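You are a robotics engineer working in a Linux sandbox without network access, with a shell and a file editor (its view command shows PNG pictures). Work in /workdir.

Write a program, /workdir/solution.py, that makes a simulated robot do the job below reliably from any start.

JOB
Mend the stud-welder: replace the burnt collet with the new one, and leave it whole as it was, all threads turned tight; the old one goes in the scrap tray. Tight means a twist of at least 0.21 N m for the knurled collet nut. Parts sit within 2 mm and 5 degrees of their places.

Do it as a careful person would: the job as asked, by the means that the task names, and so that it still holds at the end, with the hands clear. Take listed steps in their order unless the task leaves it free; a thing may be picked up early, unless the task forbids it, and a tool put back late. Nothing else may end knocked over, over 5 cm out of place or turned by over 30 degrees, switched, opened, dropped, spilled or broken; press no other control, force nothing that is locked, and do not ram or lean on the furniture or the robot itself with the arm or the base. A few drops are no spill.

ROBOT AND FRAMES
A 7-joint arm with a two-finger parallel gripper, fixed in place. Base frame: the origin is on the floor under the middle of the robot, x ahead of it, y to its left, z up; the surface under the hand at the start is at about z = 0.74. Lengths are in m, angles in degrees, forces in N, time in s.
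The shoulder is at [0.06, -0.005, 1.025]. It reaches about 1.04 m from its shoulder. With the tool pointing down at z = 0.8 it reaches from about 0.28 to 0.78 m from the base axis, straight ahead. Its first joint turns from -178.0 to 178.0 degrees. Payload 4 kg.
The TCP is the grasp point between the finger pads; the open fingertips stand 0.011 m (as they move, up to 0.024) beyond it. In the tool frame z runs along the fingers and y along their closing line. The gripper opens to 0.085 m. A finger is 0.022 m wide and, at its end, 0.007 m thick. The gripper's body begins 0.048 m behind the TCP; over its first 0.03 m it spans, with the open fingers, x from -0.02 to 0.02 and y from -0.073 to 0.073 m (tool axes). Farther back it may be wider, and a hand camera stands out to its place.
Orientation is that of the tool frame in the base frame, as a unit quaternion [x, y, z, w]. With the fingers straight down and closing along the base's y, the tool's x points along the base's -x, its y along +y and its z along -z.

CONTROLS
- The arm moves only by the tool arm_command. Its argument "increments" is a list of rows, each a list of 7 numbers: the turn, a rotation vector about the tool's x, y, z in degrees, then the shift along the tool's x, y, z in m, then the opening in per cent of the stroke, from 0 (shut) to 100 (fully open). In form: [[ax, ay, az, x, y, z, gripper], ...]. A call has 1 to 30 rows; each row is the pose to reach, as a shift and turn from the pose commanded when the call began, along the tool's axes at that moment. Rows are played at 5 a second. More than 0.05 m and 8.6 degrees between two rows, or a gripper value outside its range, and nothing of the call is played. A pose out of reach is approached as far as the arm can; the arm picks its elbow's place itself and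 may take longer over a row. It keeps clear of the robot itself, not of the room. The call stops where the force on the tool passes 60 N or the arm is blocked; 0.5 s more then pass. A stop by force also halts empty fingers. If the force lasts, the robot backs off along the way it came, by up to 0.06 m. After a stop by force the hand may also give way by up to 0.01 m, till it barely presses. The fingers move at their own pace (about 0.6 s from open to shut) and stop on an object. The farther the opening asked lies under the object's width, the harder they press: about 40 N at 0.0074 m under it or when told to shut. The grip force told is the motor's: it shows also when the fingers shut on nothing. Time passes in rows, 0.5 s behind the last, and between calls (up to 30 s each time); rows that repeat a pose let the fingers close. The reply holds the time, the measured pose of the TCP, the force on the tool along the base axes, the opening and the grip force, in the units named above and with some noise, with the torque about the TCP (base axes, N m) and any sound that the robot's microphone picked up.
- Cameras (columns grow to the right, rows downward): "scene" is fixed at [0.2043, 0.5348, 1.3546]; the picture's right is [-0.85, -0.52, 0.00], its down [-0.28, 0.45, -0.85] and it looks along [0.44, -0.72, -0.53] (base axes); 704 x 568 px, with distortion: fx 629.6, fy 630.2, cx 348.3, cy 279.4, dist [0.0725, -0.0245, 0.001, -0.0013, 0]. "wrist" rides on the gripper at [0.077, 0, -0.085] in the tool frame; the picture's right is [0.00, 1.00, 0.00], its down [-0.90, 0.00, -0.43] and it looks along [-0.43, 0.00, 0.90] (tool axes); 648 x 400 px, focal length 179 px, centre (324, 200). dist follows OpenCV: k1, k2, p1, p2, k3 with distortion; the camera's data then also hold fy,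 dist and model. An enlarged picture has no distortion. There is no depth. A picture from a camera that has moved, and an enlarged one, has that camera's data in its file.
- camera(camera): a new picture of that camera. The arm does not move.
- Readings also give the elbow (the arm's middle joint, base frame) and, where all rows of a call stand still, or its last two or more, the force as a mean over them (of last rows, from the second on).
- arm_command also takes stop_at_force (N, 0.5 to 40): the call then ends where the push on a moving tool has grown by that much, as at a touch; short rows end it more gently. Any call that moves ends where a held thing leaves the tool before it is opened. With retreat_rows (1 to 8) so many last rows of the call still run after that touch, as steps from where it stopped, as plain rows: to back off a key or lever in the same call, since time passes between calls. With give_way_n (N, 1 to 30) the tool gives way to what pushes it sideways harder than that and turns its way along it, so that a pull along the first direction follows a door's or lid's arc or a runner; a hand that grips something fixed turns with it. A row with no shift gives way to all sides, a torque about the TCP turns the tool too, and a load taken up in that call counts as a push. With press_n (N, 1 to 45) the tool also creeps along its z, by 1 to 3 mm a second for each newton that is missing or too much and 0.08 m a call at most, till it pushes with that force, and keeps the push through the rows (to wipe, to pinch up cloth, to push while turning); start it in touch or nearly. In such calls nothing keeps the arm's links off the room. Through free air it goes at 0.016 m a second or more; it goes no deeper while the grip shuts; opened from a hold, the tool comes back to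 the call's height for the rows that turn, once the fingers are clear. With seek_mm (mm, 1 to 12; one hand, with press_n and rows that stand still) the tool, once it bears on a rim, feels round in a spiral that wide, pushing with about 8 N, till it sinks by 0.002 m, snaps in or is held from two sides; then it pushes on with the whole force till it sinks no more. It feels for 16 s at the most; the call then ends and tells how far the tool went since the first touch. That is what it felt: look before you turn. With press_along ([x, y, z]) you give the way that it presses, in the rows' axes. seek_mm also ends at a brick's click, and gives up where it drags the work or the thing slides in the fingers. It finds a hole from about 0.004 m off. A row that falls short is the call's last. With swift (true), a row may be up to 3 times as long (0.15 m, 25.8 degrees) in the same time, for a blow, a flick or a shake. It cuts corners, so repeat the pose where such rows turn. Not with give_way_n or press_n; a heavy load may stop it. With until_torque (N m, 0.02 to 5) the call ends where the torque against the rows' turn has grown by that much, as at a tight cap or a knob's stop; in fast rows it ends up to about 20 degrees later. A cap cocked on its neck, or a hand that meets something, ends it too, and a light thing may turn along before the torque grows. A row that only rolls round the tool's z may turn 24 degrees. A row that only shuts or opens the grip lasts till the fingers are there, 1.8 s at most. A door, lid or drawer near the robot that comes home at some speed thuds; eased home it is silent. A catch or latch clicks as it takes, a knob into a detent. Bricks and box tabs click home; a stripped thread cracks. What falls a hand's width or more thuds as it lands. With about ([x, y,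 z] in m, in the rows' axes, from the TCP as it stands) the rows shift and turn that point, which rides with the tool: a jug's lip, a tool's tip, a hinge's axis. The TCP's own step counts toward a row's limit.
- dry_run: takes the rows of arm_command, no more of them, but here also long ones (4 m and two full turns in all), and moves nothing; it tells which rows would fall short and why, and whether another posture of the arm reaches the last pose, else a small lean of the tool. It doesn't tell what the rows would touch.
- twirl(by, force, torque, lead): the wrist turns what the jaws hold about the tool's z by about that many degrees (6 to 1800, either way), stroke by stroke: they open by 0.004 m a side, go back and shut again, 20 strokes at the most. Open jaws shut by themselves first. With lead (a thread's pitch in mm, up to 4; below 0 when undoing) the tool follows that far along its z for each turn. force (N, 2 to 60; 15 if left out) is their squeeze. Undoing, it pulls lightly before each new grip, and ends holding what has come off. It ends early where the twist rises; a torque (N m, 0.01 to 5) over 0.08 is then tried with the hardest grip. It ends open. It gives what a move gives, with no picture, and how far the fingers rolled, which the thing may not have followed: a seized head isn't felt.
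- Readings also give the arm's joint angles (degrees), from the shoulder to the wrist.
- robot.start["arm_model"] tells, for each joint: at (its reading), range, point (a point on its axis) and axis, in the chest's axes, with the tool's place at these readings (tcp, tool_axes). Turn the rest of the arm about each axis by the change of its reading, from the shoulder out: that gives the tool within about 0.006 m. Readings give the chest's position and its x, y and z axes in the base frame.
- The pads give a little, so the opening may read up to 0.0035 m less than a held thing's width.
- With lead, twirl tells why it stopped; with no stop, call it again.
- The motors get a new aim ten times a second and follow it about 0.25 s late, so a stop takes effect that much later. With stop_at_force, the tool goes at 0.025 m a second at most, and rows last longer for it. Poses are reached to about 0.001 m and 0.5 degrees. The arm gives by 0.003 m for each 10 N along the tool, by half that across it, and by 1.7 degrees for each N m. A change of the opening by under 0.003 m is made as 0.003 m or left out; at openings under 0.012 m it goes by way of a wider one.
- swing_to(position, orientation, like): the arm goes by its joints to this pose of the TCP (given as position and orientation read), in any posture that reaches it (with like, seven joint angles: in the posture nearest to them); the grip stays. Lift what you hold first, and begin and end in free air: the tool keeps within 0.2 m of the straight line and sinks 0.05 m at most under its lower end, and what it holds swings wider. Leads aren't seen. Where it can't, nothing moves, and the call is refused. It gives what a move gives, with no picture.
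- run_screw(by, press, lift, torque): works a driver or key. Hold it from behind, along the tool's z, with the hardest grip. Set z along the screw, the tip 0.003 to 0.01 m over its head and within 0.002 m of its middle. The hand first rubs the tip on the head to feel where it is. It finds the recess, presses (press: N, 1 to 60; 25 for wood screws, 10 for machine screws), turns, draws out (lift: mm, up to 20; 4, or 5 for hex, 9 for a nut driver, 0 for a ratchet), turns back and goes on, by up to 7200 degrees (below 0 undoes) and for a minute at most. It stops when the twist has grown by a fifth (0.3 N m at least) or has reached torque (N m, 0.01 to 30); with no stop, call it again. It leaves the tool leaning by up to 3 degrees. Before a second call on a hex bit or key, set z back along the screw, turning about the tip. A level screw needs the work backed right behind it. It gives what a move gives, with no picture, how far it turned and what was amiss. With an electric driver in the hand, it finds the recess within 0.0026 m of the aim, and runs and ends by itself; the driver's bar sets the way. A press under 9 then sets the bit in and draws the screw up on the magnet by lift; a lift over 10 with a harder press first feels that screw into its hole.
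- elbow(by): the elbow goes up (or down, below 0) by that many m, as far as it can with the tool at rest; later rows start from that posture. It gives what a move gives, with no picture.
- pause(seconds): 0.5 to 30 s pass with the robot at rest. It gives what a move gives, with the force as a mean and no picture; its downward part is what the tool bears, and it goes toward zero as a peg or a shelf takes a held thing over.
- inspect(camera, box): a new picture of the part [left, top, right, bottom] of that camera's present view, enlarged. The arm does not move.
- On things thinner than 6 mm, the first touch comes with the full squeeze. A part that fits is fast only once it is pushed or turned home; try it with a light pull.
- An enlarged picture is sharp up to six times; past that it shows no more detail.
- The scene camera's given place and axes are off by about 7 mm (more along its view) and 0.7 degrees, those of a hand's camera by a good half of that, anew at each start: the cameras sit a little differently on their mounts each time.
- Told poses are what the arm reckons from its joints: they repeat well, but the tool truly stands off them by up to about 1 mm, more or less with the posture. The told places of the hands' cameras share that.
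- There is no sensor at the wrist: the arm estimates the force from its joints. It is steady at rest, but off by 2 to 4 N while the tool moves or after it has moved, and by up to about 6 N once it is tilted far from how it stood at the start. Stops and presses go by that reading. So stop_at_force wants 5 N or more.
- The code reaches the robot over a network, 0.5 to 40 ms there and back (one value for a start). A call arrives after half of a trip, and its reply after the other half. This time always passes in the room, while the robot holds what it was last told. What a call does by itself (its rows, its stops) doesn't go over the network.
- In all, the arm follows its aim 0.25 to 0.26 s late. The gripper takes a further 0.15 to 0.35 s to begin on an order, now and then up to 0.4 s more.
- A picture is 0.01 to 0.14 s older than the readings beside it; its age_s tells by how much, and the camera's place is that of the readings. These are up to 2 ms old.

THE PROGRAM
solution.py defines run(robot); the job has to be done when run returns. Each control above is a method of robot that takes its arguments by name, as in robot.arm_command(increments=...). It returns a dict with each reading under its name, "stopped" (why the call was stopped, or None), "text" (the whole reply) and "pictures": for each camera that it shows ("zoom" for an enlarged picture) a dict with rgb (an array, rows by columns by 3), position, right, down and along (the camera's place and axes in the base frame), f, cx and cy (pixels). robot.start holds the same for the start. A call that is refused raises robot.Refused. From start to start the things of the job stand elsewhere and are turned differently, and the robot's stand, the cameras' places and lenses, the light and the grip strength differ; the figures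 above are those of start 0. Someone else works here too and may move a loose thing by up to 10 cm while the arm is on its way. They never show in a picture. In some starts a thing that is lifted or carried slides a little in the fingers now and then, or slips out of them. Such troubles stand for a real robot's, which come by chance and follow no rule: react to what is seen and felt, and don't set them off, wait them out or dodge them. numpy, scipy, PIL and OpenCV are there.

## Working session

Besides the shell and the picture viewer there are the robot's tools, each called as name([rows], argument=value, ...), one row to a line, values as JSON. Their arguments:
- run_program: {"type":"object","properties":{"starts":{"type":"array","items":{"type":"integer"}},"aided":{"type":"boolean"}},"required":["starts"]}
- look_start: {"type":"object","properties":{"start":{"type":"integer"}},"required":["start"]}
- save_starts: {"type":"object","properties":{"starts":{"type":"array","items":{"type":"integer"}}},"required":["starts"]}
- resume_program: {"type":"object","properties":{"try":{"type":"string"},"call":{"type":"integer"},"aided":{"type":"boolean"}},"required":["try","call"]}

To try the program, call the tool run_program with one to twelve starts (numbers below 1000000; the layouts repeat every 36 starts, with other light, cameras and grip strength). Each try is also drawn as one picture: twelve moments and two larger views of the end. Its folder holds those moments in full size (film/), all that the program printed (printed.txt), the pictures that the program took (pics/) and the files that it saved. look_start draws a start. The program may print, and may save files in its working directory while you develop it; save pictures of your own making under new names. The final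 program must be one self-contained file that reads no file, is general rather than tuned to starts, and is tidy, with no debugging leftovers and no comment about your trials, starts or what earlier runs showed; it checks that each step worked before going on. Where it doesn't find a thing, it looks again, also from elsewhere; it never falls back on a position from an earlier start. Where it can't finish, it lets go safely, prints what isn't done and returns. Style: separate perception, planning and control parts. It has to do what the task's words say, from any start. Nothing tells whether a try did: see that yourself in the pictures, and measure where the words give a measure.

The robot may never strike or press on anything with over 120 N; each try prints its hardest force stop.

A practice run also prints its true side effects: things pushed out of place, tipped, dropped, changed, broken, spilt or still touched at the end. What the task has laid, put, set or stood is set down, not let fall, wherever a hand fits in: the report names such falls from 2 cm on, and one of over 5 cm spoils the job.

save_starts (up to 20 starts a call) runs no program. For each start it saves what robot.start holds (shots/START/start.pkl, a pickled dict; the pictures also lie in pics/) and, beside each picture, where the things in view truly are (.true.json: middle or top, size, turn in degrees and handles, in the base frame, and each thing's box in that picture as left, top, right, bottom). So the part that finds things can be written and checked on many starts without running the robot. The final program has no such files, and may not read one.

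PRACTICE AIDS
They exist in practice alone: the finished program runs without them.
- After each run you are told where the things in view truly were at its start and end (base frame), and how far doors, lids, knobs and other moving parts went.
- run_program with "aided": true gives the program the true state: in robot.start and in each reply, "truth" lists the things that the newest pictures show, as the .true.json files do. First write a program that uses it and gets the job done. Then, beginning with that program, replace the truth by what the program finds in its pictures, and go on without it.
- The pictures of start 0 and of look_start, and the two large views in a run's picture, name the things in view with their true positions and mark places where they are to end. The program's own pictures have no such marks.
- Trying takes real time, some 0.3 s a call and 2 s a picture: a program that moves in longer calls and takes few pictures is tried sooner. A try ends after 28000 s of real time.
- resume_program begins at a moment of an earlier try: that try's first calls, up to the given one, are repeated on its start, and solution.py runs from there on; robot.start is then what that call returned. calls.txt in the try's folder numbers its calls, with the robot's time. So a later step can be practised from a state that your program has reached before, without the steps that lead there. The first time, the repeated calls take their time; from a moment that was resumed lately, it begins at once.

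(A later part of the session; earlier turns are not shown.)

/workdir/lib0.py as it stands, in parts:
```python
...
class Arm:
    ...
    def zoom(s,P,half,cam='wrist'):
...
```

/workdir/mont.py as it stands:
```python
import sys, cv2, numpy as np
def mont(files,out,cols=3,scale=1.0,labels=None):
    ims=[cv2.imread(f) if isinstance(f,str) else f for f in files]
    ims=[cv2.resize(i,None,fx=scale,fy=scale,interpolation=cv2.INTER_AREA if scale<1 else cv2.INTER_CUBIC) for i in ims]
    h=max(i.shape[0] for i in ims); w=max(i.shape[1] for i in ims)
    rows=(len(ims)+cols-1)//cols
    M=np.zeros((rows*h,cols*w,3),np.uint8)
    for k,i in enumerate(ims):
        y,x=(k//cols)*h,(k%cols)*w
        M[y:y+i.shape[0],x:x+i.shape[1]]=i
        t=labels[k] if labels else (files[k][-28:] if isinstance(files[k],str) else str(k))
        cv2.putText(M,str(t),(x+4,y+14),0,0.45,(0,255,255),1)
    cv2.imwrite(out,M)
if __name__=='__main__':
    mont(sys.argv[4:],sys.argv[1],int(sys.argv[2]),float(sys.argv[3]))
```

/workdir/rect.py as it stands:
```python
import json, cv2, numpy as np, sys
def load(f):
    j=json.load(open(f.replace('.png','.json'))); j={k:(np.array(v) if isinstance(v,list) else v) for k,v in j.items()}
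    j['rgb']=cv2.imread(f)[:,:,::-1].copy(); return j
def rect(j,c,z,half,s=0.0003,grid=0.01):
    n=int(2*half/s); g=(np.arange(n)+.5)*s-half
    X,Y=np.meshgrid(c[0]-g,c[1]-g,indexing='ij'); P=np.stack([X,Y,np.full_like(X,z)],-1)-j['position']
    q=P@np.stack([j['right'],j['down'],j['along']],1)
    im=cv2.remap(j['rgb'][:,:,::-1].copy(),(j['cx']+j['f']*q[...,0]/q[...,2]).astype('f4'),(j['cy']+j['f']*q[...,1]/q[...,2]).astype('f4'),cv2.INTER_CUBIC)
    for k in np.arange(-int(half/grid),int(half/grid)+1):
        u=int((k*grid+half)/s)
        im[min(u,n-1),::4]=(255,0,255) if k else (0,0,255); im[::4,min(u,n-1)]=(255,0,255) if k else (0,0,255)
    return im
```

run_program(starts=[0,3,5,7,12,15])

```text
start 0: the program crashed; ended at 0 s after 0 calls; force stops 0; side effects: none; picture: runs/016_start0/film.png
truly, at the start (base frame, m): new collet middle [0.56, -0.008, 0.771], turned 169.0 degrees; white spatter guard middle [0.59, -0.23, 0.841], turned -90.0 degrees; knurled collet nut middle [0.59, -0.23, 0.835], turned -90.0 degrees; gun foot middle [0.59, -0.23, 0.876], turned -90.0 degrees; scrap top [0.59, 0.16, 0.744], turned -90.0 degrees
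truly, at the end (base frame, m): new collet middle [0.56, -0.008, 0.771], turned 169.0 degrees; white spatter guard middle [0.59, -0.23, 0.841], turned -90.0 degrees; knurled collet nut middle [0.59, -0.23, 0.835], turned -90.0 degrees; gun foot middle [0.59, -0.23, 0.876], turned -90.0 degrees; scrap top [0.59, 0.16, 0.744], turned -90.0 degrees
Traceback (most recent call last):
  File "solution.py", line 59, in run
    t=truth(robot.start,'gun foot'); W=np.array([*t['centre'][:2],0]); psi=t['yaw']+90
                                                  ~^^^^^^^^^^
TypeError: 'NoneType' object is not subscriptable

start 3: the program crashed; ended at 0 s after 0 calls; force stops 0; side effects: none; picture: runs/016_start3/film.png
truly, at the start (base frame, m): new collet middle [0.761, 0.061, 0.767], turned 76.0 degrees; white spatter guard middle [0.69, -0.13, 0.841], turned -90.0 degrees; knurled collet nut middle [0.69, -0.13, 0.835], turned -90.0 degrees; gun foot middle [0.69, -0.13, 0.876], turned -90.0 degrees; scrap top [0.69, 0.26, 0.744], turned -90.0 degrees
truly, at the end (base frame, m): new collet middle [0.761, 0.061, 0.767], turned 76.0 degrees; white spatter guard middle [0.69, -0.13, 0.841], turned -90.0 degrees; knurled collet nut middle [0.69, -0.13, 0.835], turned -90.0 degrees; gun foot middle [0.69, -0.13, 0.876], turned -90.0 degrees; scrap top [0.69, 0.26, 0.744], turned -90.0 degrees
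Traceback (most recent call last):
  File "solution.py", line 59, in run
    t=truth(robot.start,'gun foot'); W=np.array([*t['centre'][:2],0]); psi=t['yaw']+90
                                                  ~^^^^^^^^^^
TypeError: 'NoneType' object is not subscriptable

start 5: the program crashed; ended at 0 s after 0 calls; force stops 0; side effects: none; picture: runs/016_start5/film.png
truly, at the start (base frame, m): new collet middle [0.618, 0.054, 0.767], turned -129.0 degrees; white spatter guard middle [0.59, -0.08, 0.841], turned -90.0 degrees; knurled collet nut middle [0.59, -0.08, 0.835], turned -90.0 degrees; gun foot middle [0.59, -0.08, 0.876], turned -90.0 degrees; scrap top [0.59, 0.31, 0.744], turned -90.0 degrees
truly, at the end (base frame, m): new collet middle [0.618, 0.054, 0.767], turned -129.0 degrees; white spatter guard middle [0.59, -0.08, 0.841], turned -90.0 degrees; knurled collet nut middle [0.59, -0.08, 0.835], turned -90.0 degrees; gun foot middle [0.59, -0.08, 0.876], turned -90.0 degrees; scrap top [0.59, 0.31, 0.744], turned -90.0 degrees
Traceback (most recent call last):
  File "solution.py", line 59, in run
    t=truth(robot.start,'gun foot'); W=np.array([*t['centre'][:2],0]); psi=t['yaw']+90
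                                                  ~^^^^^^^^^^
TypeError: 'NoneType' object is not subscriptable

start 7: the program crashed; ended at 0 s after 0 calls; force stops 0; side effects: none; picture: runs/016_start7/film.png
truly, at the start (base frame, m): new collet middle [0.826, -0.182, 0.767], turned -147.0 degrees; white spatter guard middle [0.64, -0.23, 0.841], turned -90.0 degrees; knurled collet nut middle [0.64, -0.23, 0.835], turned -90.0 degrees; gun foot middle [0.64, -0.23, 0.876], turned -90.0 degrees; scrap top [0.64, 0.16, 0.744], turned -90.0 degrees
truly, at the end (base frame, m): new collet middle [0.826, -0.182, 0.767], turned -147.0 degrees; white spatter guard middle [0.64, -0.23, 0.841], turned -90.0 degrees; knurled collet nut middle [0.64, -0.23, 0.835], turned -90.0 degrees; gun foot middle [0.64, -0.23, 0.876], turned -90.0 degrees; scrap top [0.64, 0.16, 0.744], turned -90.0 degrees
Traceback (most recent call last):
  File "solution.py", line 59, in run
    t=truth(robot.start,'gun foot'); W=np.array([*t['centre'][:2],0]); psi=t['yaw']+90
                                                  ~^^^^^^^^^^
TypeError: 'NoneType' object is not subscriptable

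start 12: the program crashed; ended at 0 s after 0 calls; force stops 0; side effects: none; picture: runs/016_start12/film.png
truly, at the start (base frame, m): new collet middle [0.44, -0.67, 0.767], turned -60.0 degrees; white spatter guard middle [0.255, -0.58, 0.841], turned -135.0 degrees; knurled collet nut middle [0.255, -0.58, 0.835], turned -135.0 degrees; gun foot middle [0.255, -0.58, 0.876], turned -135.0 degrees; scrap top [0.53, -0.304, 0.744], turned -135.0 degrees; scrap tray middle [0.53, -0.304, 0.752], turned -135.0 degrees
truly, at the end (base frame, m): new collet middle [0.44, -0.67, 0.767], turned -60.0 degrees; white spatter guard middle [0.255, -0.58, 0.841], turned -135.0 degrees; knurled collet nut middle [0.255, -0.58, 0.835], turned -135.0 degrees; gun foot middle [0.255, -0.58, 0.876], turned -135.0 degrees; scrap top [0.53, -0.304, 0.744], turned -135.0 degrees; scrap tray middle [0.53, -0.304, 0.752], turned -135.0 degrees
Traceback (most recent call last):
  File "solution.py", line 59, in run
    t=truth(robot.start,'gun foot'); W=np.array([*t['centre'][:2],0]); psi=t['yaw']+90
                                                  ~^^^^^^^^^^
TypeError: 'NoneType' object is not subscriptable

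start 15: the program crashed; ended at 0 s after 0 calls; force stops 0; side effects: none; picture: runs/016_start15/film.png
truly, at the start (base frame, m): new collet middle [0.724, -0.269, 0.767], turned 132.0 degrees; white spatter guard middle [0.64, -0.28, 0.841], turned -90.0 degrees; knurled collet nut middle [0.64, -0.28, 0.835], turned -90.0 degrees; gun foot middle [0.64, -0.28, 0.876], turned -90.0 degrees; burnt collet middle [0.64, -0.28, 0.845], turned -90.0 degrees; scrap top [0.64, 0.11, 0.744], turned -90.0 degrees; scrap tray middle [0.64, 0.11, 0.752], turned -90.0 degrees
truly, at the end (base frame, m): new collet middle [0.724, -0.269, 0.767], turned 132.0 degrees; white spatter guard middle [0.64, -0.28, 0.841], turned -90.0 degrees; knurled collet nut middle [0.64, -0.28, 0.835], turned -90.0 degrees; gun foot middle [0.64, -0.28, 0.876], turned -90.0 degrees; burnt collet middle [0.64, -0.28, 0.845], turned -90.0 degrees; scrap top [0.64, 0.11, 0.744], turned -90.0 degrees; scrap tray middle [0.64, 0.11, 0.752], turned -90.0 degrees
Traceback (most recent call last):
  File "solution.py", line 59, in run
    t=truth(robot.start,'gun foot'); W=np.array([*t['centre'][:2],0]); psi=t['yaw']+90
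                                                  ~^^^^^^^^^^
TypeError: 'NoneType' object is not subscriptable
```

run_program(starts=[0,3,5,12,15], aided=true)

```text
start 0: the program ran to its end; ended at 23 s after 17 calls; force stops 0; side effects: none; picture: runs/017_start0/film.png
truly, at the start (base frame, m): new collet middle [0.56, -0.008, 0.771], turned 169.0 degrees; white spatter guard middle [0.59, -0.23, 0.841], turned -90.0 degrees; knurled collet nut middle [0.59, -0.23, 0.835], turned -90.0 degrees; gun foot middle [0.59, -0.23, 0.876], turned -90.0 degrees; scrap top [0.59, 0.16, 0.744], turned -90.0 degrees
truly, at the end (base frame, m): new collet middle [0.56, -0.008, 0.771], turned 169.0 degrees; white spatter guard middle [0.59, -0.23, 0.841], turned -90.0 degrees; knurled collet nut middle [0.59, -0.23, 0.835], turned -90.0 degrees; gun foot middle [0.59, -0.23, 0.876], turned -90.0 degrees; scrap top [0.59, 0.16, 0.744], turned -90.0 degrees; scrap tray middle [0.59, 0.16, 0.752], turned -90.0 degrees; leaflet middle [0.92, 0.029, 0.873], turned -75.0 degrees

start 3: the program ran to its end; ended at 24 s after 17 calls; force stops 0; side effects: none; picture: runs/017_start3/film.png
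truly, at the start (base frame, m): new collet middle [0.761, 0.061, 0.767], turned 76.0 degrees; white spatter guard middle [0.69, -0.13, 0.841], turned -90.0 degrees; knurled collet nut middle [0.69, -0.13, 0.835], turned -90.0 degrees; gun foot middle [0.69, -0.13, 0.876], turned -90.0 degrees; scrap top [0.69, 0.26, 0.744], turned -90.0 degrees
truly, at the end (base frame, m): new collet middle [0.761, 0.061, 0.767], turned 76.0 degrees; white spatter guard middle [0.69, -0.13, 0.841], turned -90.0 degrees; knurled collet nut middle [0.69, -0.13, 0.835], turned -90.0 degrees; gun foot middle [0.69, -0.13, 0.876], turned -90.0 degrees; scrap top [0.69, 0.26, 0.744], turned -90.0 degrees; scrap tray middle [0.69, 0.26, 0.752], turned -90.0 degrees; leaflet middle [1.052, -0.076, 0.873], turned -92.0 degrees

start 5: the program ran to its end; ended at 22 s after 17 calls; force stops 0; side effects: none; picture: runs/017_start5/film.png
truly, at the start (base frame, m): new collet middle [0.618, 0.054, 0.767], turned -129.0 degrees; white spatter guard middle [0.59, -0.08, 0.841], turned -90.0 degrees; knurled collet nut middle [0.59, -0.08, 0.835], turned -90.0 degrees; gun foot middle [0.59, -0.08, 0.876], turned -90.0 degrees; scrap top [0.59, 0.31, 0.744], turned -90.0 degrees
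truly, at the end (base frame, m): new collet middle [0.618, 0.054, 0.767], turned -129.0 degrees; white spatter guard middle [0.59, -0.08, 0.841], turned -90.0 degrees; knurled collet nut middle [0.59, -0.08, 0.835], turned -90.0 degrees; gun foot middle [0.59, -0.08, 0.876], turned -90.0 degrees; scrap top [0.59, 0.31, 0.744], turned -90.0 degrees; scrap tray middle [0.59, 0.31, 0.752], turned -90.0 degrees; leaflet middle [1.01, 0.163, 0.873], turned -109.0 degrees

start 12: the program ran to its end; ended at 24 s after 17 calls; force stops 0; side effects: none; picture: runs/017_start12/film.png
truly, at the start (base frame, m): new collet middle [0.44, -0.67, 0.767], turned -60.0 degrees; white spatter guard middle [0.255, -0.58, 0.841], turned -135.0 degrees; knurled collet nut middle [0.255, -0.58, 0.835], turned -135.0 degrees; gun foot middle [0.255, -0.58, 0.876], turned -135.0 degrees; scrap top [0.53, -0.304, 0.744], turned -135.0 degrees; scrap tray middle [0.53, -0.304, 0.752], turned -135.0 degrees
truly, at the end (base frame, m): new collet middle [0.44, -0.67, 0.767], turned -60.0 degrees; white spatter guard middle [0.255, -0.58, 0.841], turned -135.0 degrees; knurled collet nut middle [0.255, -0.58, 0.835], turned -135.0 degrees; gun foot middle [0.255, -0.58, 0.876], turned -135.0 degrees; scrap top [0.53, -0.304, 0.744], turned -135.0 degrees; scrap tray middle [0.53, -0.304, 0.752], turned -135.0 degrees; leaflet middle [0.582, -0.84, 0.873], turned -127.0 degrees

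start 15: the program ran to its end; ended at 31 s after 17 calls; force stops 0; side effects: none; picture: runs/017_start15/film.png
truly, at the start (base frame, m): new collet middle [0.724, -0.269, 0.767], turned 132.0 degrees; white spatter guard middle [0.64, -0.28, 0.841], turned -90.0 degrees; knurled collet nut middle [0.64, -0.28, 0.835], turned -90.0 degrees; gun foot middle [0.64, -0.28, 0.876], turned -90.0 degrees; burnt collet middle [0.64, -0.28, 0.845], turned -90.0 degrees; scrap top [0.64, 0.11, 0.744], turned -90.0 degrees; scrap tray middle [0.64, 0.11, 0.752], turned -90.0 degrees
truly, at the end (base frame, m): new collet middle [0.724, -0.269, 0.767], turned 132.0 degrees; white spatter guard middle [0.64, -0.28, 0.841], turned -90.0 degrees; gun foot middle [0.64, -0.28, 0.876], turned -90.0 degrees; burnt collet middle [0.64, -0.28, 0.845], turned -90.0 degrees; scrap top [0.64, 0.11, 0.744], turned -90.0 degrees; scrap tray middle [0.64, 0.11, 0.752], turned -90.0 degrees; leaflet middle [1.056, -0.179, 0.873], turned -77.0 degrees
```

```bash
cd /workdir; ls runs/017_start0/pics | grep png; python3 - <<'E'
from rect import *; from mont import mont; import glob
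f=sorted(glob.glob('runs/017_start0/pics/*zoom.png'))
js=[load(x) for x in f]
mont([rect(js[0],(0.59,-0.23),0.746,0.085),rect(js[3],(0.59,-0.23),0.746,0.085),rect(js[5],(0.59,-0.23),0.872,0.085),rect(js[6],(0.56,-0.03),0.758,0.085)]+[cv2.imread(f[i]) for i in (2,4)],'v/a.png',3)
E
```

```text
000_scene.png
000_wrist.png
002_wrist.png
005_zoom.png
007_zoom.png
010_zoom.png
012_zoom.png
014_zoom.png
017_zoom.png
019_zoom.png
020_wrist.png
```

View /workdir/v/a.png

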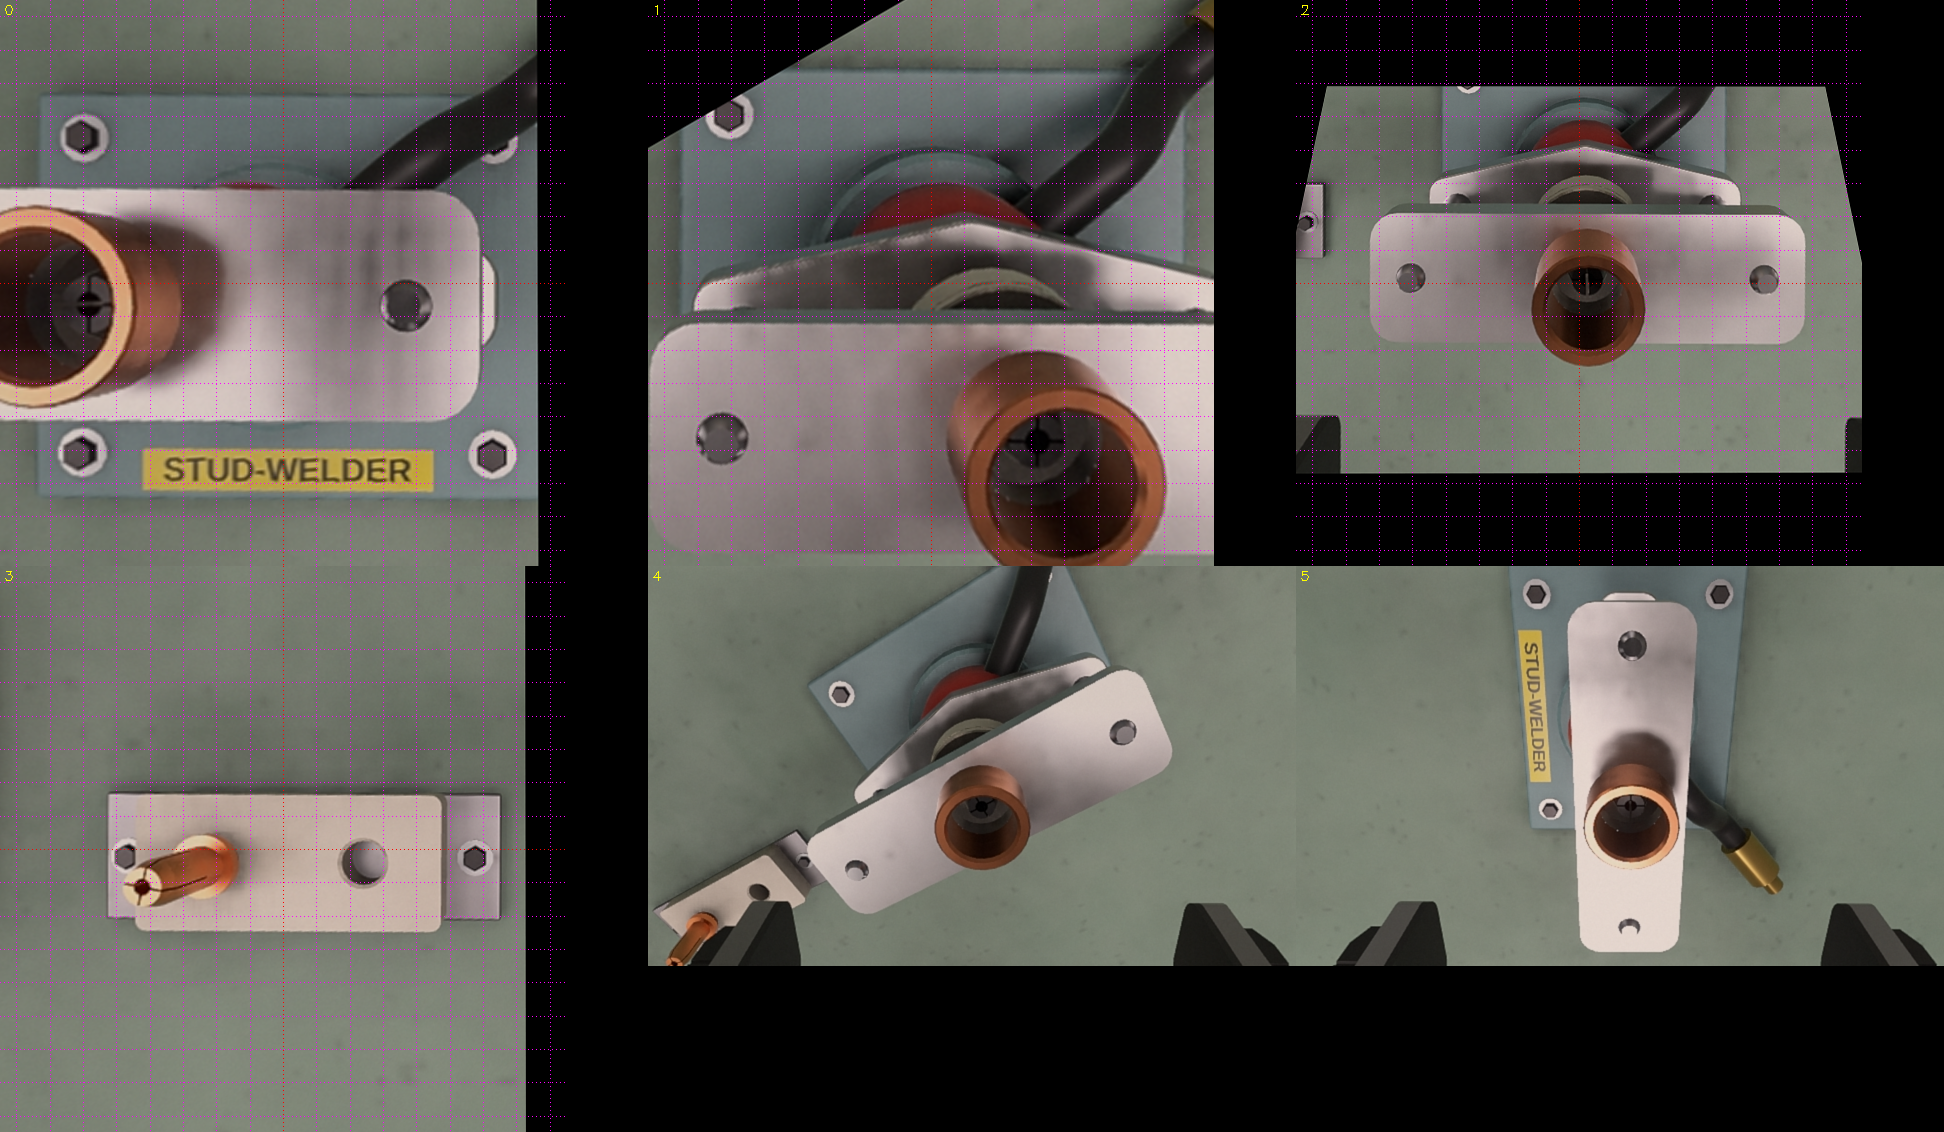

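```bash
mkdir -p /workdir/src; cd /workdir/src; cat > 00_head.py <<'E'
"""Mend a stud-welder: swap its burnt collet for the new one and put the head together again.

The head is a stack on one upright spindle: collet, knurled nut, spatter guard, and the gun foot on two pins.
Parts of this file: geometry, models of the things, perception, planning, control, the job.
Lengths are in m, angles in degrees, forces in N.
"""
from dataclasses import dataclass, replace

import cv2
import numpy as np
from scipy.spatial.transform import Rotation

E
cat > 10_geometry.py <<'E'
# ======================================================================================================
# Geometry
# ======================================================================================================

MM = 0.001
UP = np.array([0.0, 0.0, 1.0])


def turn(axis, degrees):
    return Rotation.from_euler(axis, degrees, degrees=True).as_matrix()


def wrap(degrees, period=360.0):
    return (degrees + period / 2) % period - period / 2


def bearing(vector):
    return float(np.degrees(np.arctan2(vector[1], vector[0])))


def at_height(point, z):
    return np.array([point[0], point[1], z], float)


def flat_distance(a, b):
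    return float(np.hypot(a[0] - b[0], a[1] - b[1]))


class Pose:
    """A rigid placement: origin p, and axes as the columns of R."""

    def __init__(self, p, R=None):
        self.p = np.array(p, float)
        self.R = np.eye(3) if R is None else np.array(R, float)

    def __matmul__(self, other):
        return Pose(self.apply(other.p), self.R @ other.R)

    def apply(self, points):
        return np.asarray(points, float) @ self.R.T + self.p

    def undo(self, points):
        return (np.asarray(points, float) - self.p) @ self.R

    def inverse(self):
        return Pose(-self.p @ self.R, self.R.T)

    def shifted(self, by):
        return Pose(self.p + by, self.R)

    @property
    def axis(self):
        return self.R[:, 2]

    @property
    def yaw(self):
        return bearing(self.R[:, 0])

    @property
    def lean(self):
        return float(np.degrees(np.arccos(np.clip(self.R[2, 2], -1, 1))))


class Round:
    """A cylinder or cone along z, sizes in mm. edges names what shows of it in a picture:
    t top rim, b bottom rim, s sides, h top of the bore, u underside of the bore."""

    def __init__(self, radius, z0, z1, top_radius=None, bore=0.0, at=(0, 0), edges="tbs"):
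        self.r0, self.r1 = radius * MM, (radius if top_radius is None else top_radius) * MM
        self.z0, self.z1, self.bore = z0 * MM, z1 * MM, bore * MM
        self.centre, self.edges = np.array([at[0], at[1], 0.0]) * MM, edges

    def distance(self, q):
        r, z = np.hypot(q[..., 0] - self.centre[0], q[..., 1] - self.centre[1]), q[..., 2]
        side = r - (self.r0 + (self.r1 - self.r0) * np.clip((z - self.z0) / (self.z1 - self.z0), 0, 1))
        if self.bore:
            side = np.maximum(side, self.bore - r)
        return _extruded(side, np.maximum(self.z0 - z, z - self.z1))

    def _ring(self, radius, z, count):
        a = (np.arange(count) + 0.5) * 2 * np.pi / count
        points = np.stack([radius * np.cos(a), radius * np.sin(a), np.full(count, z)], 1) + self.centre
        return points, np.stack([-np.sin(a), np.cos(a), np.zeros(count)], 1)

    def hull(self):
        return np.vstack([self._ring(self.r0, self.z0, 20)[0], self._ring(self.r1, self.z1, 20)[0]])

    def outline(self, eye, spacing):
        """Lists (points, tangents) of each edge, as seen from eye."""
        rings = {"t": (self.r1, self.z1), "b": (self.r0, self.z0), "h": (self.bore, self.z1), "u": (self.bore, self.z0)}
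        found = [self._ring(r, z, max(12, int(2 * np.pi * r / spacing)))
                 for key, (r, z) in rings.items() if key in self.edges]
        e = eye - self.centre
        grazing = (self.r0 + (self.r1 - self.r0) * (e[2] - self.z0) / (self.z1 - self.z0)) / max(np.hypot(*e[:2]), 1e-9)
        if "s" in self.edges and abs(grazing) < 1:
            for sign in (-1, 1):
                a = np.arctan2(e[1], e[0]) + sign * np.arccos(grazing)
                out = np.array([np.cos(a), np.sin(a), 0.0])
                found.append(_segment(self.centre + self.r0 * out + self.z0 * UP,
                                      self.centre + self.r1 * out + self.z1 * UP, spacing))
        return found


class Slab:
    """A box with rounded upright corners, sizes in mm. edges: t top outline, b bottom outline."""

    def __init__(self, length_x, length_y, z0, z1, corner=0.0, at=(0, 0), edges="tb"):
        self.core = (np.array([length_x, length_y]) / 2 - corner) * MM
        self.corner, self.z0, self.z1 = corner * MM, z0 * MM, z1 * MM
        self.centre, self.edges = np.array([at[0], at[1], 0.0]) * MM, edges

    def distance(self, q):
        side = _extruded(np.abs(q[..., 0] - self.centre[0]) - self.core[0],
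                         np.abs(q[..., 1] - self.centre[1]) - self.core[1]) - self.corner
        return _extruded(side, np.maximum(self.z0 - q[..., 2], q[..., 2] - self.z1))

    def _polygon(self, z):
        points = []
        for quadrant, signs in enumerate([(1, 1), (-1, 1), (-1, -1), (1, -1)]):
            for a in (quadrant + np.linspace(0, 1, 7 if self.corner else 1)) * np.pi / 2:
                points.append([*(self.core * signs + self.corner * np.array([np.cos(a), np.sin(a)])), z])
        return np.array(points) + self.centre

    def hull(self):
        return np.vstack([self._polygon(self.z0), self._polygon(self.z1)])

    def outline(self, eye, spacing):
        found = []
        for key, z in (("t", self.z1), ("b", self.z0)):
            if key in self.edges:
                polygon = self._polygon(z)
                pieces = [_segment(a, b, spacing) for a, b in zip(polygon, np.roll(polygon, -1, 0))]
                found.append((np.vstack([p for p, _ in pieces]), np.vstack([t for _, t in pieces])))
        return found


def _extruded(a, b):
    return np.hypot(np.maximum(a, 0), np.maximum(b, 0)) + np.minimum(np.maximum(a, b), 0)


def _segment(a, b, spacing):
    length = np.linalg.norm(b - a)
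    count = max(1, int(length / spacing))
    return a + np.outer((np.arange(count) + 0.5) / count, b - a), np.tile((b - a) / length, (count, 1))


@dataclass
class Body:
    """A shape (a list of Round and Slab solids) at a pose."""
    shape: list
    pose: Pose

    def distance(self, points):
        q = self.pose.undo(points)
        return np.min([solid.distance(q) for solid in self.shape], axis=0)

    def hulls(self):
        return [self.pose.apply(solid.hull()) for solid in self.shape]

    def points(self):
        return np.vstack(self.hulls())


E
cat > 30_camera.py <<'E'
# ======================================================================================================
# Perception
# ======================================================================================================

class Mount:
    """How far the hand's camera truly sits from its told place: shift and turn (rad) along its own axes."""
    SPREAD = np.array([3 * MM] * 3 + [0.007] * 3)

    def __init__(self):
        self.offset = np.zeros(6)

    def pose(self):
        return Pose(self.offset[:3], Rotation.from_rotvec(self.offset[3:]).as_matrix())


class View:
    """A picture as a pinhole camera takes it, with the bodies (the hand) that stand in its way."""

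    def __init__(self, picture, mount=None, screens=()):
        axes = np.column_stack([picture["right"], picture["down"], picture["along"]])
        self.told = Pose(picture["position"], Rotation.from_matrix(axes).as_matrix())
        self.mount, self.screens = mount or Mount(), list(screens)
        self.f, self.centre = float(picture["f"]), np.array([picture["cx"], picture["cy"]], float)
        rgb = np.ascontiguousarray(picture["rgb"])
        if picture.get("dist") is not None:
            (cx, cy), f = self.centre, self.f
            lens = np.array([[f, 0, cx], [0, picture.get("fy", f), cy], [0, 0, 1]])
            pinhole = np.array([[f, 0, cx], [0, f, cy], [0, 0, 1]])
            rgb = cv2.undistort(rgb, lens, np.array(picture["dist"], float), None, pinhole)
        self.rgb = rgb.astype(np.float32)
        self.size = np.array(rgb.shape[1::-1])
        self._cache = {}

    @property
    def camera(self):
        return self.told @ self.mount.pose()

    def project(self, points):
        q = self.camera.undo(points)
        return self.centre - 0.5 + self.f * q[..., :2] / np.maximum(q[..., 2:], 1e-3)

    def on_level(self, pixels, z):
        """Where the rays through these pixels meet the level z."""
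        camera = self.camera
        xy = (np.asarray(pixels, float) + 0.5 - self.centre) / self.f
        rays = np.concatenate([xy, np.ones_like(xy[..., :1])], -1) @ camera.R.T
        return camera.p + rays * (z - camera.p[2]) / np.minimum(rays[..., 2:], -0.02)

    def scale(self, point):
        """Pixels per metre at a point."""
        return self.f / max(self.camera.undo(point)[2], 1e-3)

    def contains(self, pixels, margin=0):
        return np.all((pixels >= margin) & (pixels <= self.size - 1 - margin), axis=-1)

    def blurred(self, sigma):
        if ("blur", sigma) not in self._cache:
            self._cache["blur", sigma] = cv2.GaussianBlur(self.rgb, (0, 0), sigma)
        return self._cache["blur", sigma]

    def silhouette(self, bodies, grow=0):
        mask = np.zeros(self.size[::-1], np.uint8)
        for body in bodies:
            for hull in body.hulls():
                if self.camera.undo(hull)[:, 2].min() > 0.004:
                    pixels = np.round(np.clip(self.project(hull), -4000, 4000) * 4).astype(np.int32)
                    cv2.fillConvexPoly(mask, cv2.convexHull(pixels), 1, shift=2)
        if grow:
            mask = cv2.dilate(mask, cv2.getStructuringElement(cv2.MORPH_ELLIPSE, (2 * grow + 1, 2 * grow + 1)))
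        return mask > 0


def sample(image, pixels):
    pixels = np.asarray(pixels, np.float32)
    grid = pixels.reshape(len(pixels), -1, 2)
    values = cv2.remap(image, grid, None, cv2.INTER_LINEAR, borderMode=cv2.BORDER_REPLICATE)
    return values.reshape(pixels.shape[:-1] + image.shape[2:])


# ---- fitting shapes to the edges in pictures ---------------------------------------------------------

SIGHT_STEPS = np.geomspace(0.8 * MM, 0.16, 44)


def visible_edges(view, body, others=(), spacing_px=4.0):
    """Points on the edges of a body that the view can see, their pixels, and the edges' normals there."""
    eye = view.camera.p
    spacing = spacing_px / view.scale(body.pose.p)
    edges = [edge for solid in body.shape for edge in solid.outline(body.pose.undo(eye), spacing)]
    points = body.pose.apply(np.vstack([p for p, _ in edges]))
    tangents = np.vstack([t for _, t in edges]) @ body.pose.R.T
    keep = view.contains(view.project(points), 3)
    for screen, depth in [(body, -0.12 * MM)] + [(b, -0.3 * MM) for b in others] + [(b, 0.3 * MM) for b in view.screens]:
        sight = eye - points[keep]
        length = np.linalg.norm(sight, axis=1, keepdims=True)
        steps = np.minimum(SIGHT_STEPS, length - 0.03) / length
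        keep[keep] = screen.distance(points[keep, None] + steps[..., None] * sight[:, None]).min(axis=1) > depth
    points, tangents = points[keep], tangents[keep]
    pixels = view.project(points)
    along = view.project(points + 1e-5 * tangents) - pixels
    along /= np.maximum(np.linalg.norm(along, axis=1, keepdims=True), 1e-12)
    return points, pixels, np.stack([-along[:, 1], along[:, 0]], 1)


def edge_offsets(view, pixels, normals, reach):
    """For each edge point: how many pixels off along its normal the picture's edge lies, and how clear it is (0..1)."""
    steps = np.arange(-reach - 1.0, reach + 1.01, 0.5)
    tangents = np.stack([normals[:, 1], -normals[:, 0]], 1)
    line = pixels[:, None] + steps[None, :, None] * normals[:, None]
    profile = np.mean([sample(view.blurred(0.8), line + side * tangents[:, None]) for side in (-1.5, 0, 1.5)], axis=0)
    slope = np.linalg.norm(profile[:, 2:] - profile[:, :-2], axis=2) / (1 + profile[:, 1:-1].mean(axis=2) / 100)
    left, middle, right = slope[:, :-2], slope[:, 1:-1], slope[:, 2:]
    steps = steps[2:-2]
    merit = np.where((middle >= left) & (middle > right), np.sqrt(middle) * np.exp(-0.5 * (steps / (0.7 * reach)) ** 2), 0)
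    rows, best = np.arange(len(pixels)), merit.argmax(axis=1)
    left, middle, right = left[rows, best], middle[rows, best], right[rows, best]
    fine = np.clip(0.25 * (right - left) / np.maximum(2 * middle - left - right, 1e-6), -0.25, 0.25)
    return steps[best] + fine, np.where(merit[rows, best] > 0, np.clip((middle - 1.0) / 3.0, 0, 1), 0)


@dataclass
class Fit:
    pose: Pose
    support: float      # the share of the visible edge that the pictures bear out


def fit_edges(views, body, spread, axes=np.eye(3), others=(), mount=None, reaches=(6, 4, 3, 2, 2)):
    """Moves a body till its edges lie on those of the pictures. spread tells how far it is likely to be off along
    and about the axes (m and rad; 0 holds it fast). With mount, the camera's offset is fitted as well."""
    spread = np.concatenate([spread, Mount.SPREAD if mount else np.zeros(6)])
    free = spread > 0
    state = np.concatenate([np.zeros(6), mount.offset if mount else np.zeros(6)])
    pose, support = body.pose, 0.0
    for reach in reaches:
        rows, offsets, clarity = [], [], []
        for view in views:
            points, pixels, normals = visible_edges(view, Body(body.shape, pose), others)
            if len(points) == 0:
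                continue
            camera = view.camera
            q = camera.undo(points)
            gain = view.f / q[:, 2:] * np.column_stack([normals, -np.sum(normals * q[:, :2], 1) / q[:, 2]])
            world = gain @ camera.R.T
            rows.append(np.hstack([world @ axes, np.cross(points - pose.p, world) @ axes, -gain, -np.cross(q, gain)]))
            offset, clear = edge_offsets(view, pixels, normals, reach)
            offsets.append(offset)
            clarity.append(clear)
        if sum(len(r) for r in rows) < 20:
            return Fit(body.pose, 0.0)
        J, offsets, clarity = np.vstack(rows)[:, free], np.concatenate(offsets), np.concatenate(clarity)
        step = np.zeros(free.sum())
        for _ in range(4):
            weights = 0.25 * clarity / (1 + ((offsets - J @ step) / (0.3 * reach)) ** 2)
            prior = spread[free] ** -2.0
            step = np.linalg.solve(J.T @ (J * weights[:, None]) + np.diag(prior),
                                   J.T @ (weights * offsets) - prior * state[free])
        state[free] += step
        pose = Pose(body.pose.p + axes @ state[:3], Rotation.from_rotvec(axes @ state[3:6]).as_matrix() @ body.pose.R)
        if mount:
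            mount.offset = state[6:].copy()
        support = float(np.mean(clarity * np.exp(-0.5 * ((offsets - J @ step) / 1.2) ** 2)))
    return Fit(pose, support)


def edge_strength(view, pixels, normals, sigma):
    """How strongly the picture changes along the normals, and not across them, at these pixels (0..1)."""
    if ("tensor", sigma) not in view._cache:
        image = np.log(view.blurred(sigma) + 40)
        gx, gy = (cv2.Sobel(image, -1, dx, 1 - dx, ksize=3) * (sigma / 8) for dx in (1, 0))
        view._cache["tensor", sigma] = np.dstack([(gx * gx).sum(2), (gx * gy).sum(2), (gy * gy).sum(2)])
    xx, xy, yy = np.moveaxis(sample(view._cache["tensor", sigma], pixels), -1, 0)
    nx, ny = normals[..., 0], normals[..., 1]
    across = np.maximum(nx * nx * xx + 2 * nx * ny * xy + ny * ny * yy, 0)
    aligned = across / (xx + yy + 1e-9)
    return np.tanh(np.sqrt(across) / 0.08) * aligned ** 4 * view.contains(pixels)


def slide_to_edges(view, body, shifts, others=(), sigma=1.5):
    """The shift, of those given, at which a body's edges match the picture best, and how well."""
    points, _, normals = visible_edges(view, body, others, spacing_px=7.0)
    if len(points) < 10:
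        return np.zeros(3), 0.0
    scores = edge_strength(view, view.project(points[None] + shifts[:, None]), normals[None], sigma).mean(axis=1)
    return shifts[scores.argmax()], float(scores.max())


def level_shifts(view, point, radius):
    steps = np.arange(-radius, radius + 1e-9, max(2.0 / view.scale(point), radius / 20))
    x, y = np.meshgrid(steps, steps)
    return np.stack([x.ravel(), y.ravel(), np.zeros(x.size)], 1)


E
cd ..; cat > dev.py <<'E'
import glob, json, cv2, numpy as np
from rect import load
from mont import mont
def src(*pat):
    fs=sorted(f for p in pat for f in glob.glob(f'/workdir/src/{p}*.py'))
    return ''.join(open(f).read() for f in fs)
def overlay(g,view,bodies,others=(),crop=None,zoom=1):
    im=view.rgb[:,:,::-1].astype(np.uint8).copy(); im=cv2.resize(im,None,fx=zoom,fy=zoom,interpolation=cv2.INTER_CUBIC)
    for b in bodies:
        p,px,n=g['visible_edges'](view,b,others)
        for u in px: cv2.circle(im,tuple(np.round((u+.5)*zoom-.5).astype(int)),0 if zoom==1 else 1,(255,0,255),-1)
    return im
np.set_printoptions(precision=2,suppress=True,linewidth=200)
E
cat > dims1.py <<'E'
from dev import *
exec(src('00','10','30'))
def shape(d):
    base=[Slab(d['bx'],d['by'],0,d['bz'],edges='t')]+[Round(d['wr'],d['bz'],d['wz'],at=(sx*d['wx'],sy*d['wy']),edges='t') for sx in(-1,1) for sy in (-1,1)]
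    base+=[Slab(d['lx'],d['ly'],0,d['bz']+.1,at=(d['lc'],0),edges='t'),Round(38,6,20,edges=''),Round(30,20,62,edges=''),Slab(36,126,62,72,edges='')]
    z=122.3
    foot=[Slab(d['fx'],d['fy'],z,z+d['fz'],corner=d['fc']),Round(d['sr'],z+d['fz'],z+27,bore=d['sb'],edges='tsh')]+[Round(d['hr'],z,z+d['fz']+.01,at=(0,s*d['hy']),edges='t') for s in(-1,1)]
    return base+foot
d=dict(bx=120,by=150,bz=6,wr=7,wz=7,wx=47.5,wy=62,lx=12.6,ly=87,lc=-52,fx=38,fy=128,fz=10,fc=9,sr=14.7,sb=11.3,hr=4.3,hy=52)
S={0:(.59,-.23,0),3:(.69,-.13,0),5:(.59,-.08,0),12:(.255,-.58,-45),15:(.64,-.28,0)}
D={}
for s,(x,y,psi) in S.items():
    m=Mount(); vs=[View(load(f),m) for f in sorted(glob.glob(f'runs/017_start{s}/pics/*zoom.png'))[:6]]
    D[s]=[m,vs,Pose([x,y,.74],turn('z',psi))]
for it in range(5):
    A=[];b=[]
    for s,e in D.items():
        m,vs,pose=e; sh=shape(d)
        r=fit_edges(vs,Body(sh,pose),[.003,.003,0,0,0,.03],mount=m,reaches=(24,16,12,8,6,4,3,2) if it==0 else (3,2,2)); e[2]=pose=r.pose
        if it in(0,4): print(s,(pose.p[:2]-S[s][:2])*1000,round(pose.yaw,2),round(r.support,2),m.offset[:3]*1000,np.degrees(m.offset[3:]))
        # per-edge mean offsets through a numeric distance-field derivative
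        for v in vs:
            P,px,n=visible_edges(v,Body(sh,pose)); o,c=edge_offsets(v,px,n,3); J=[]
            for k in d:
                d2=dict(d); d2[k]+=0.05
                P2,px2,_=visible_edges(v,Body(shape(d2),pose),spacing_px=1.0)
                from scipy.spatial import cKDTree
                i=cKDTree(P2).query(P)[1]; j=np.sum((px2[i]-px)*n,1)/0.05
                if k=='bx': P3,px3,_=visible_edges(v,Body(sh,pose),spacing_px=1.0); j0=np.sum((px3[cKDTree(P3).query(P)[1]]-px)*n,1)/0.05
                J.append(j-j0)
            J=np.array(J).T; ok=np.abs(J).max(1)<8; w=np.sqrt(c/(1+(o/.8)**2))*ok
            A.append(J*w[:,None]); b.append(o*w)
    A=np.vstack(A); b=np.concatenate(b); x=np.linalg.solve(A.T@A+np.eye(len(d))*20,A.T@b)
    for k,v in zip(d,x):
        if k not in('fy',): d[k]=round(d[k]+v,2)
    print({k:float(v) for k,v in d.items()})
import pickle; pickle.dump({s:(e[0].offset,e[2].p,e[2].R) for s,e in D.items()},open('cal.pkl','wb'))
mont([overlay(globals(),D[s][1][i],[Body(shape(d),D[s][2])]) for s,i in ((0,0),(3,2),(15,5),(12,1))],'v/a.png',2)
E
time python3 dims1.py
```

```text
0 [-0.45  0.62] -0.26 0.65 [-2.54  2.02  4.02] [ 0.14 -0.17 -0.  ]
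3 [-0.2  -0.33] -0.09 0.67 [ 0.1   4.96 -1.84] [0.33 0.21 0.12]
5 [ 0.3  -0.81] 0.07 0.66 [2.87 0.55 0.72] [0.24 0.45 0.09]
12 [ 0.34 -0.37] -44.92 0.66 [-1.16  5.07  4.83] [0.2  0.06 0.02]
15 [ 0.31 -0.25] 0.15 0.63 [ 3.11  4.63 -2.57] [0.82 0.22 0.03]
{'bx': 119.82, 'by': 149.95, 'bz': 5.44, 'wr': 6.84, 'wz': 6.95, 'wx': 47.33, 'wy': 61.75, 'lx': 12.54, 'ly': 86.73, 'lc': -51.85, 'fx': 38.04, 'fy': 128.0, 'fz': 9.93, 'fc': 8.47, 'sr': 14.78, 'sb': 11.23, 'hr': 4.26, 'hy': 52.03}
{'bx': 119.63, 'by': 149.93, 'bz': 5.07, 'wr': 6.76, 'wz': 6.89, 'wx': 47.11, 'wy': 61.46, 'lx': 12.5, 'ly': 86.56, 'lc': -51.76, 'fx': 38.08, 'fy': 128.0, 'fz': 9.87, 'fc': 8.22, 'sr': 14.83, 'sb': 11.16, 'hr': 4.25, 'hy': 52.05}
{'bx': 119.51, 'by': 149.92, 'bz': 4.88, 'wr': 6.86, 'wz': 6.94, 'wx': 46.83, 'wy': 61.09, 'lx': 12.47, 'ly': 86.46, 'lc': -51.7, 'fx': 38.1, 'fy': 128.0, 'fz': 9.8, 'fc': 8.13, 'sr': 14.86, 'sb': 11.1, 'hr': 4.25, 'hy': 52.07}
{'bx': 119.44, 'by': 149.91, 'bz': 4.77, 'wr': 7.02, 'wz': 6.97, 'wx': 46.61, 'wy': 60.79, 'lx': 12.44, 'ly': 86.4, 'lc': -51.67, 'fx': 38.11, 'fy': 128.0, 'fz': 9.73, 'fc': 8.09, 'sr': 14.88, 'sb': 11.04, 'hr': 4.25, 'hy': 52.08}
0 [-0.54  0.65] -0.2 0.73 [-2.5   1.82  4.23] [ 0.09 -0.18 -0.06]
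3 [-0.26 -0.34] -0.1 0.76 [ 0.2   4.52 -1.75] [0.22 0.19 0.09]
5 [ 0.29 -0.85] 0.14 0.78 [3.17 0.27 0.89] [0.18 0.36 0.  ]
12 [ 0.37 -0.33] -44.9 0.77 [-1.06  4.47  4.99] [ 0.05  0.02 -0.03]
15 [ 0.2  -0.26] 0.12 0.71 [ 3.36  4.51 -2.35] [0.79 0.15 0.06]
{'bx': 119.39, 'by': 149.88, 'bz': 4.73, 'wr': 7.07, 'wz': 6.92, 'wx': 46.55, 'wy': 60.7, 'lx': 12.43, 'ly': 86.35, 'lc': -51.65, 'fx': 38.12, 'fy': 128.0, 'fz': 9.66, 'fc': 8.08, 'sr': 14.88, 'sb': 10.99, 'hr': 4.25, 'hy': 52.08}
real	2m21.484s
user	2m2.288s
sys	0m19.094s
```

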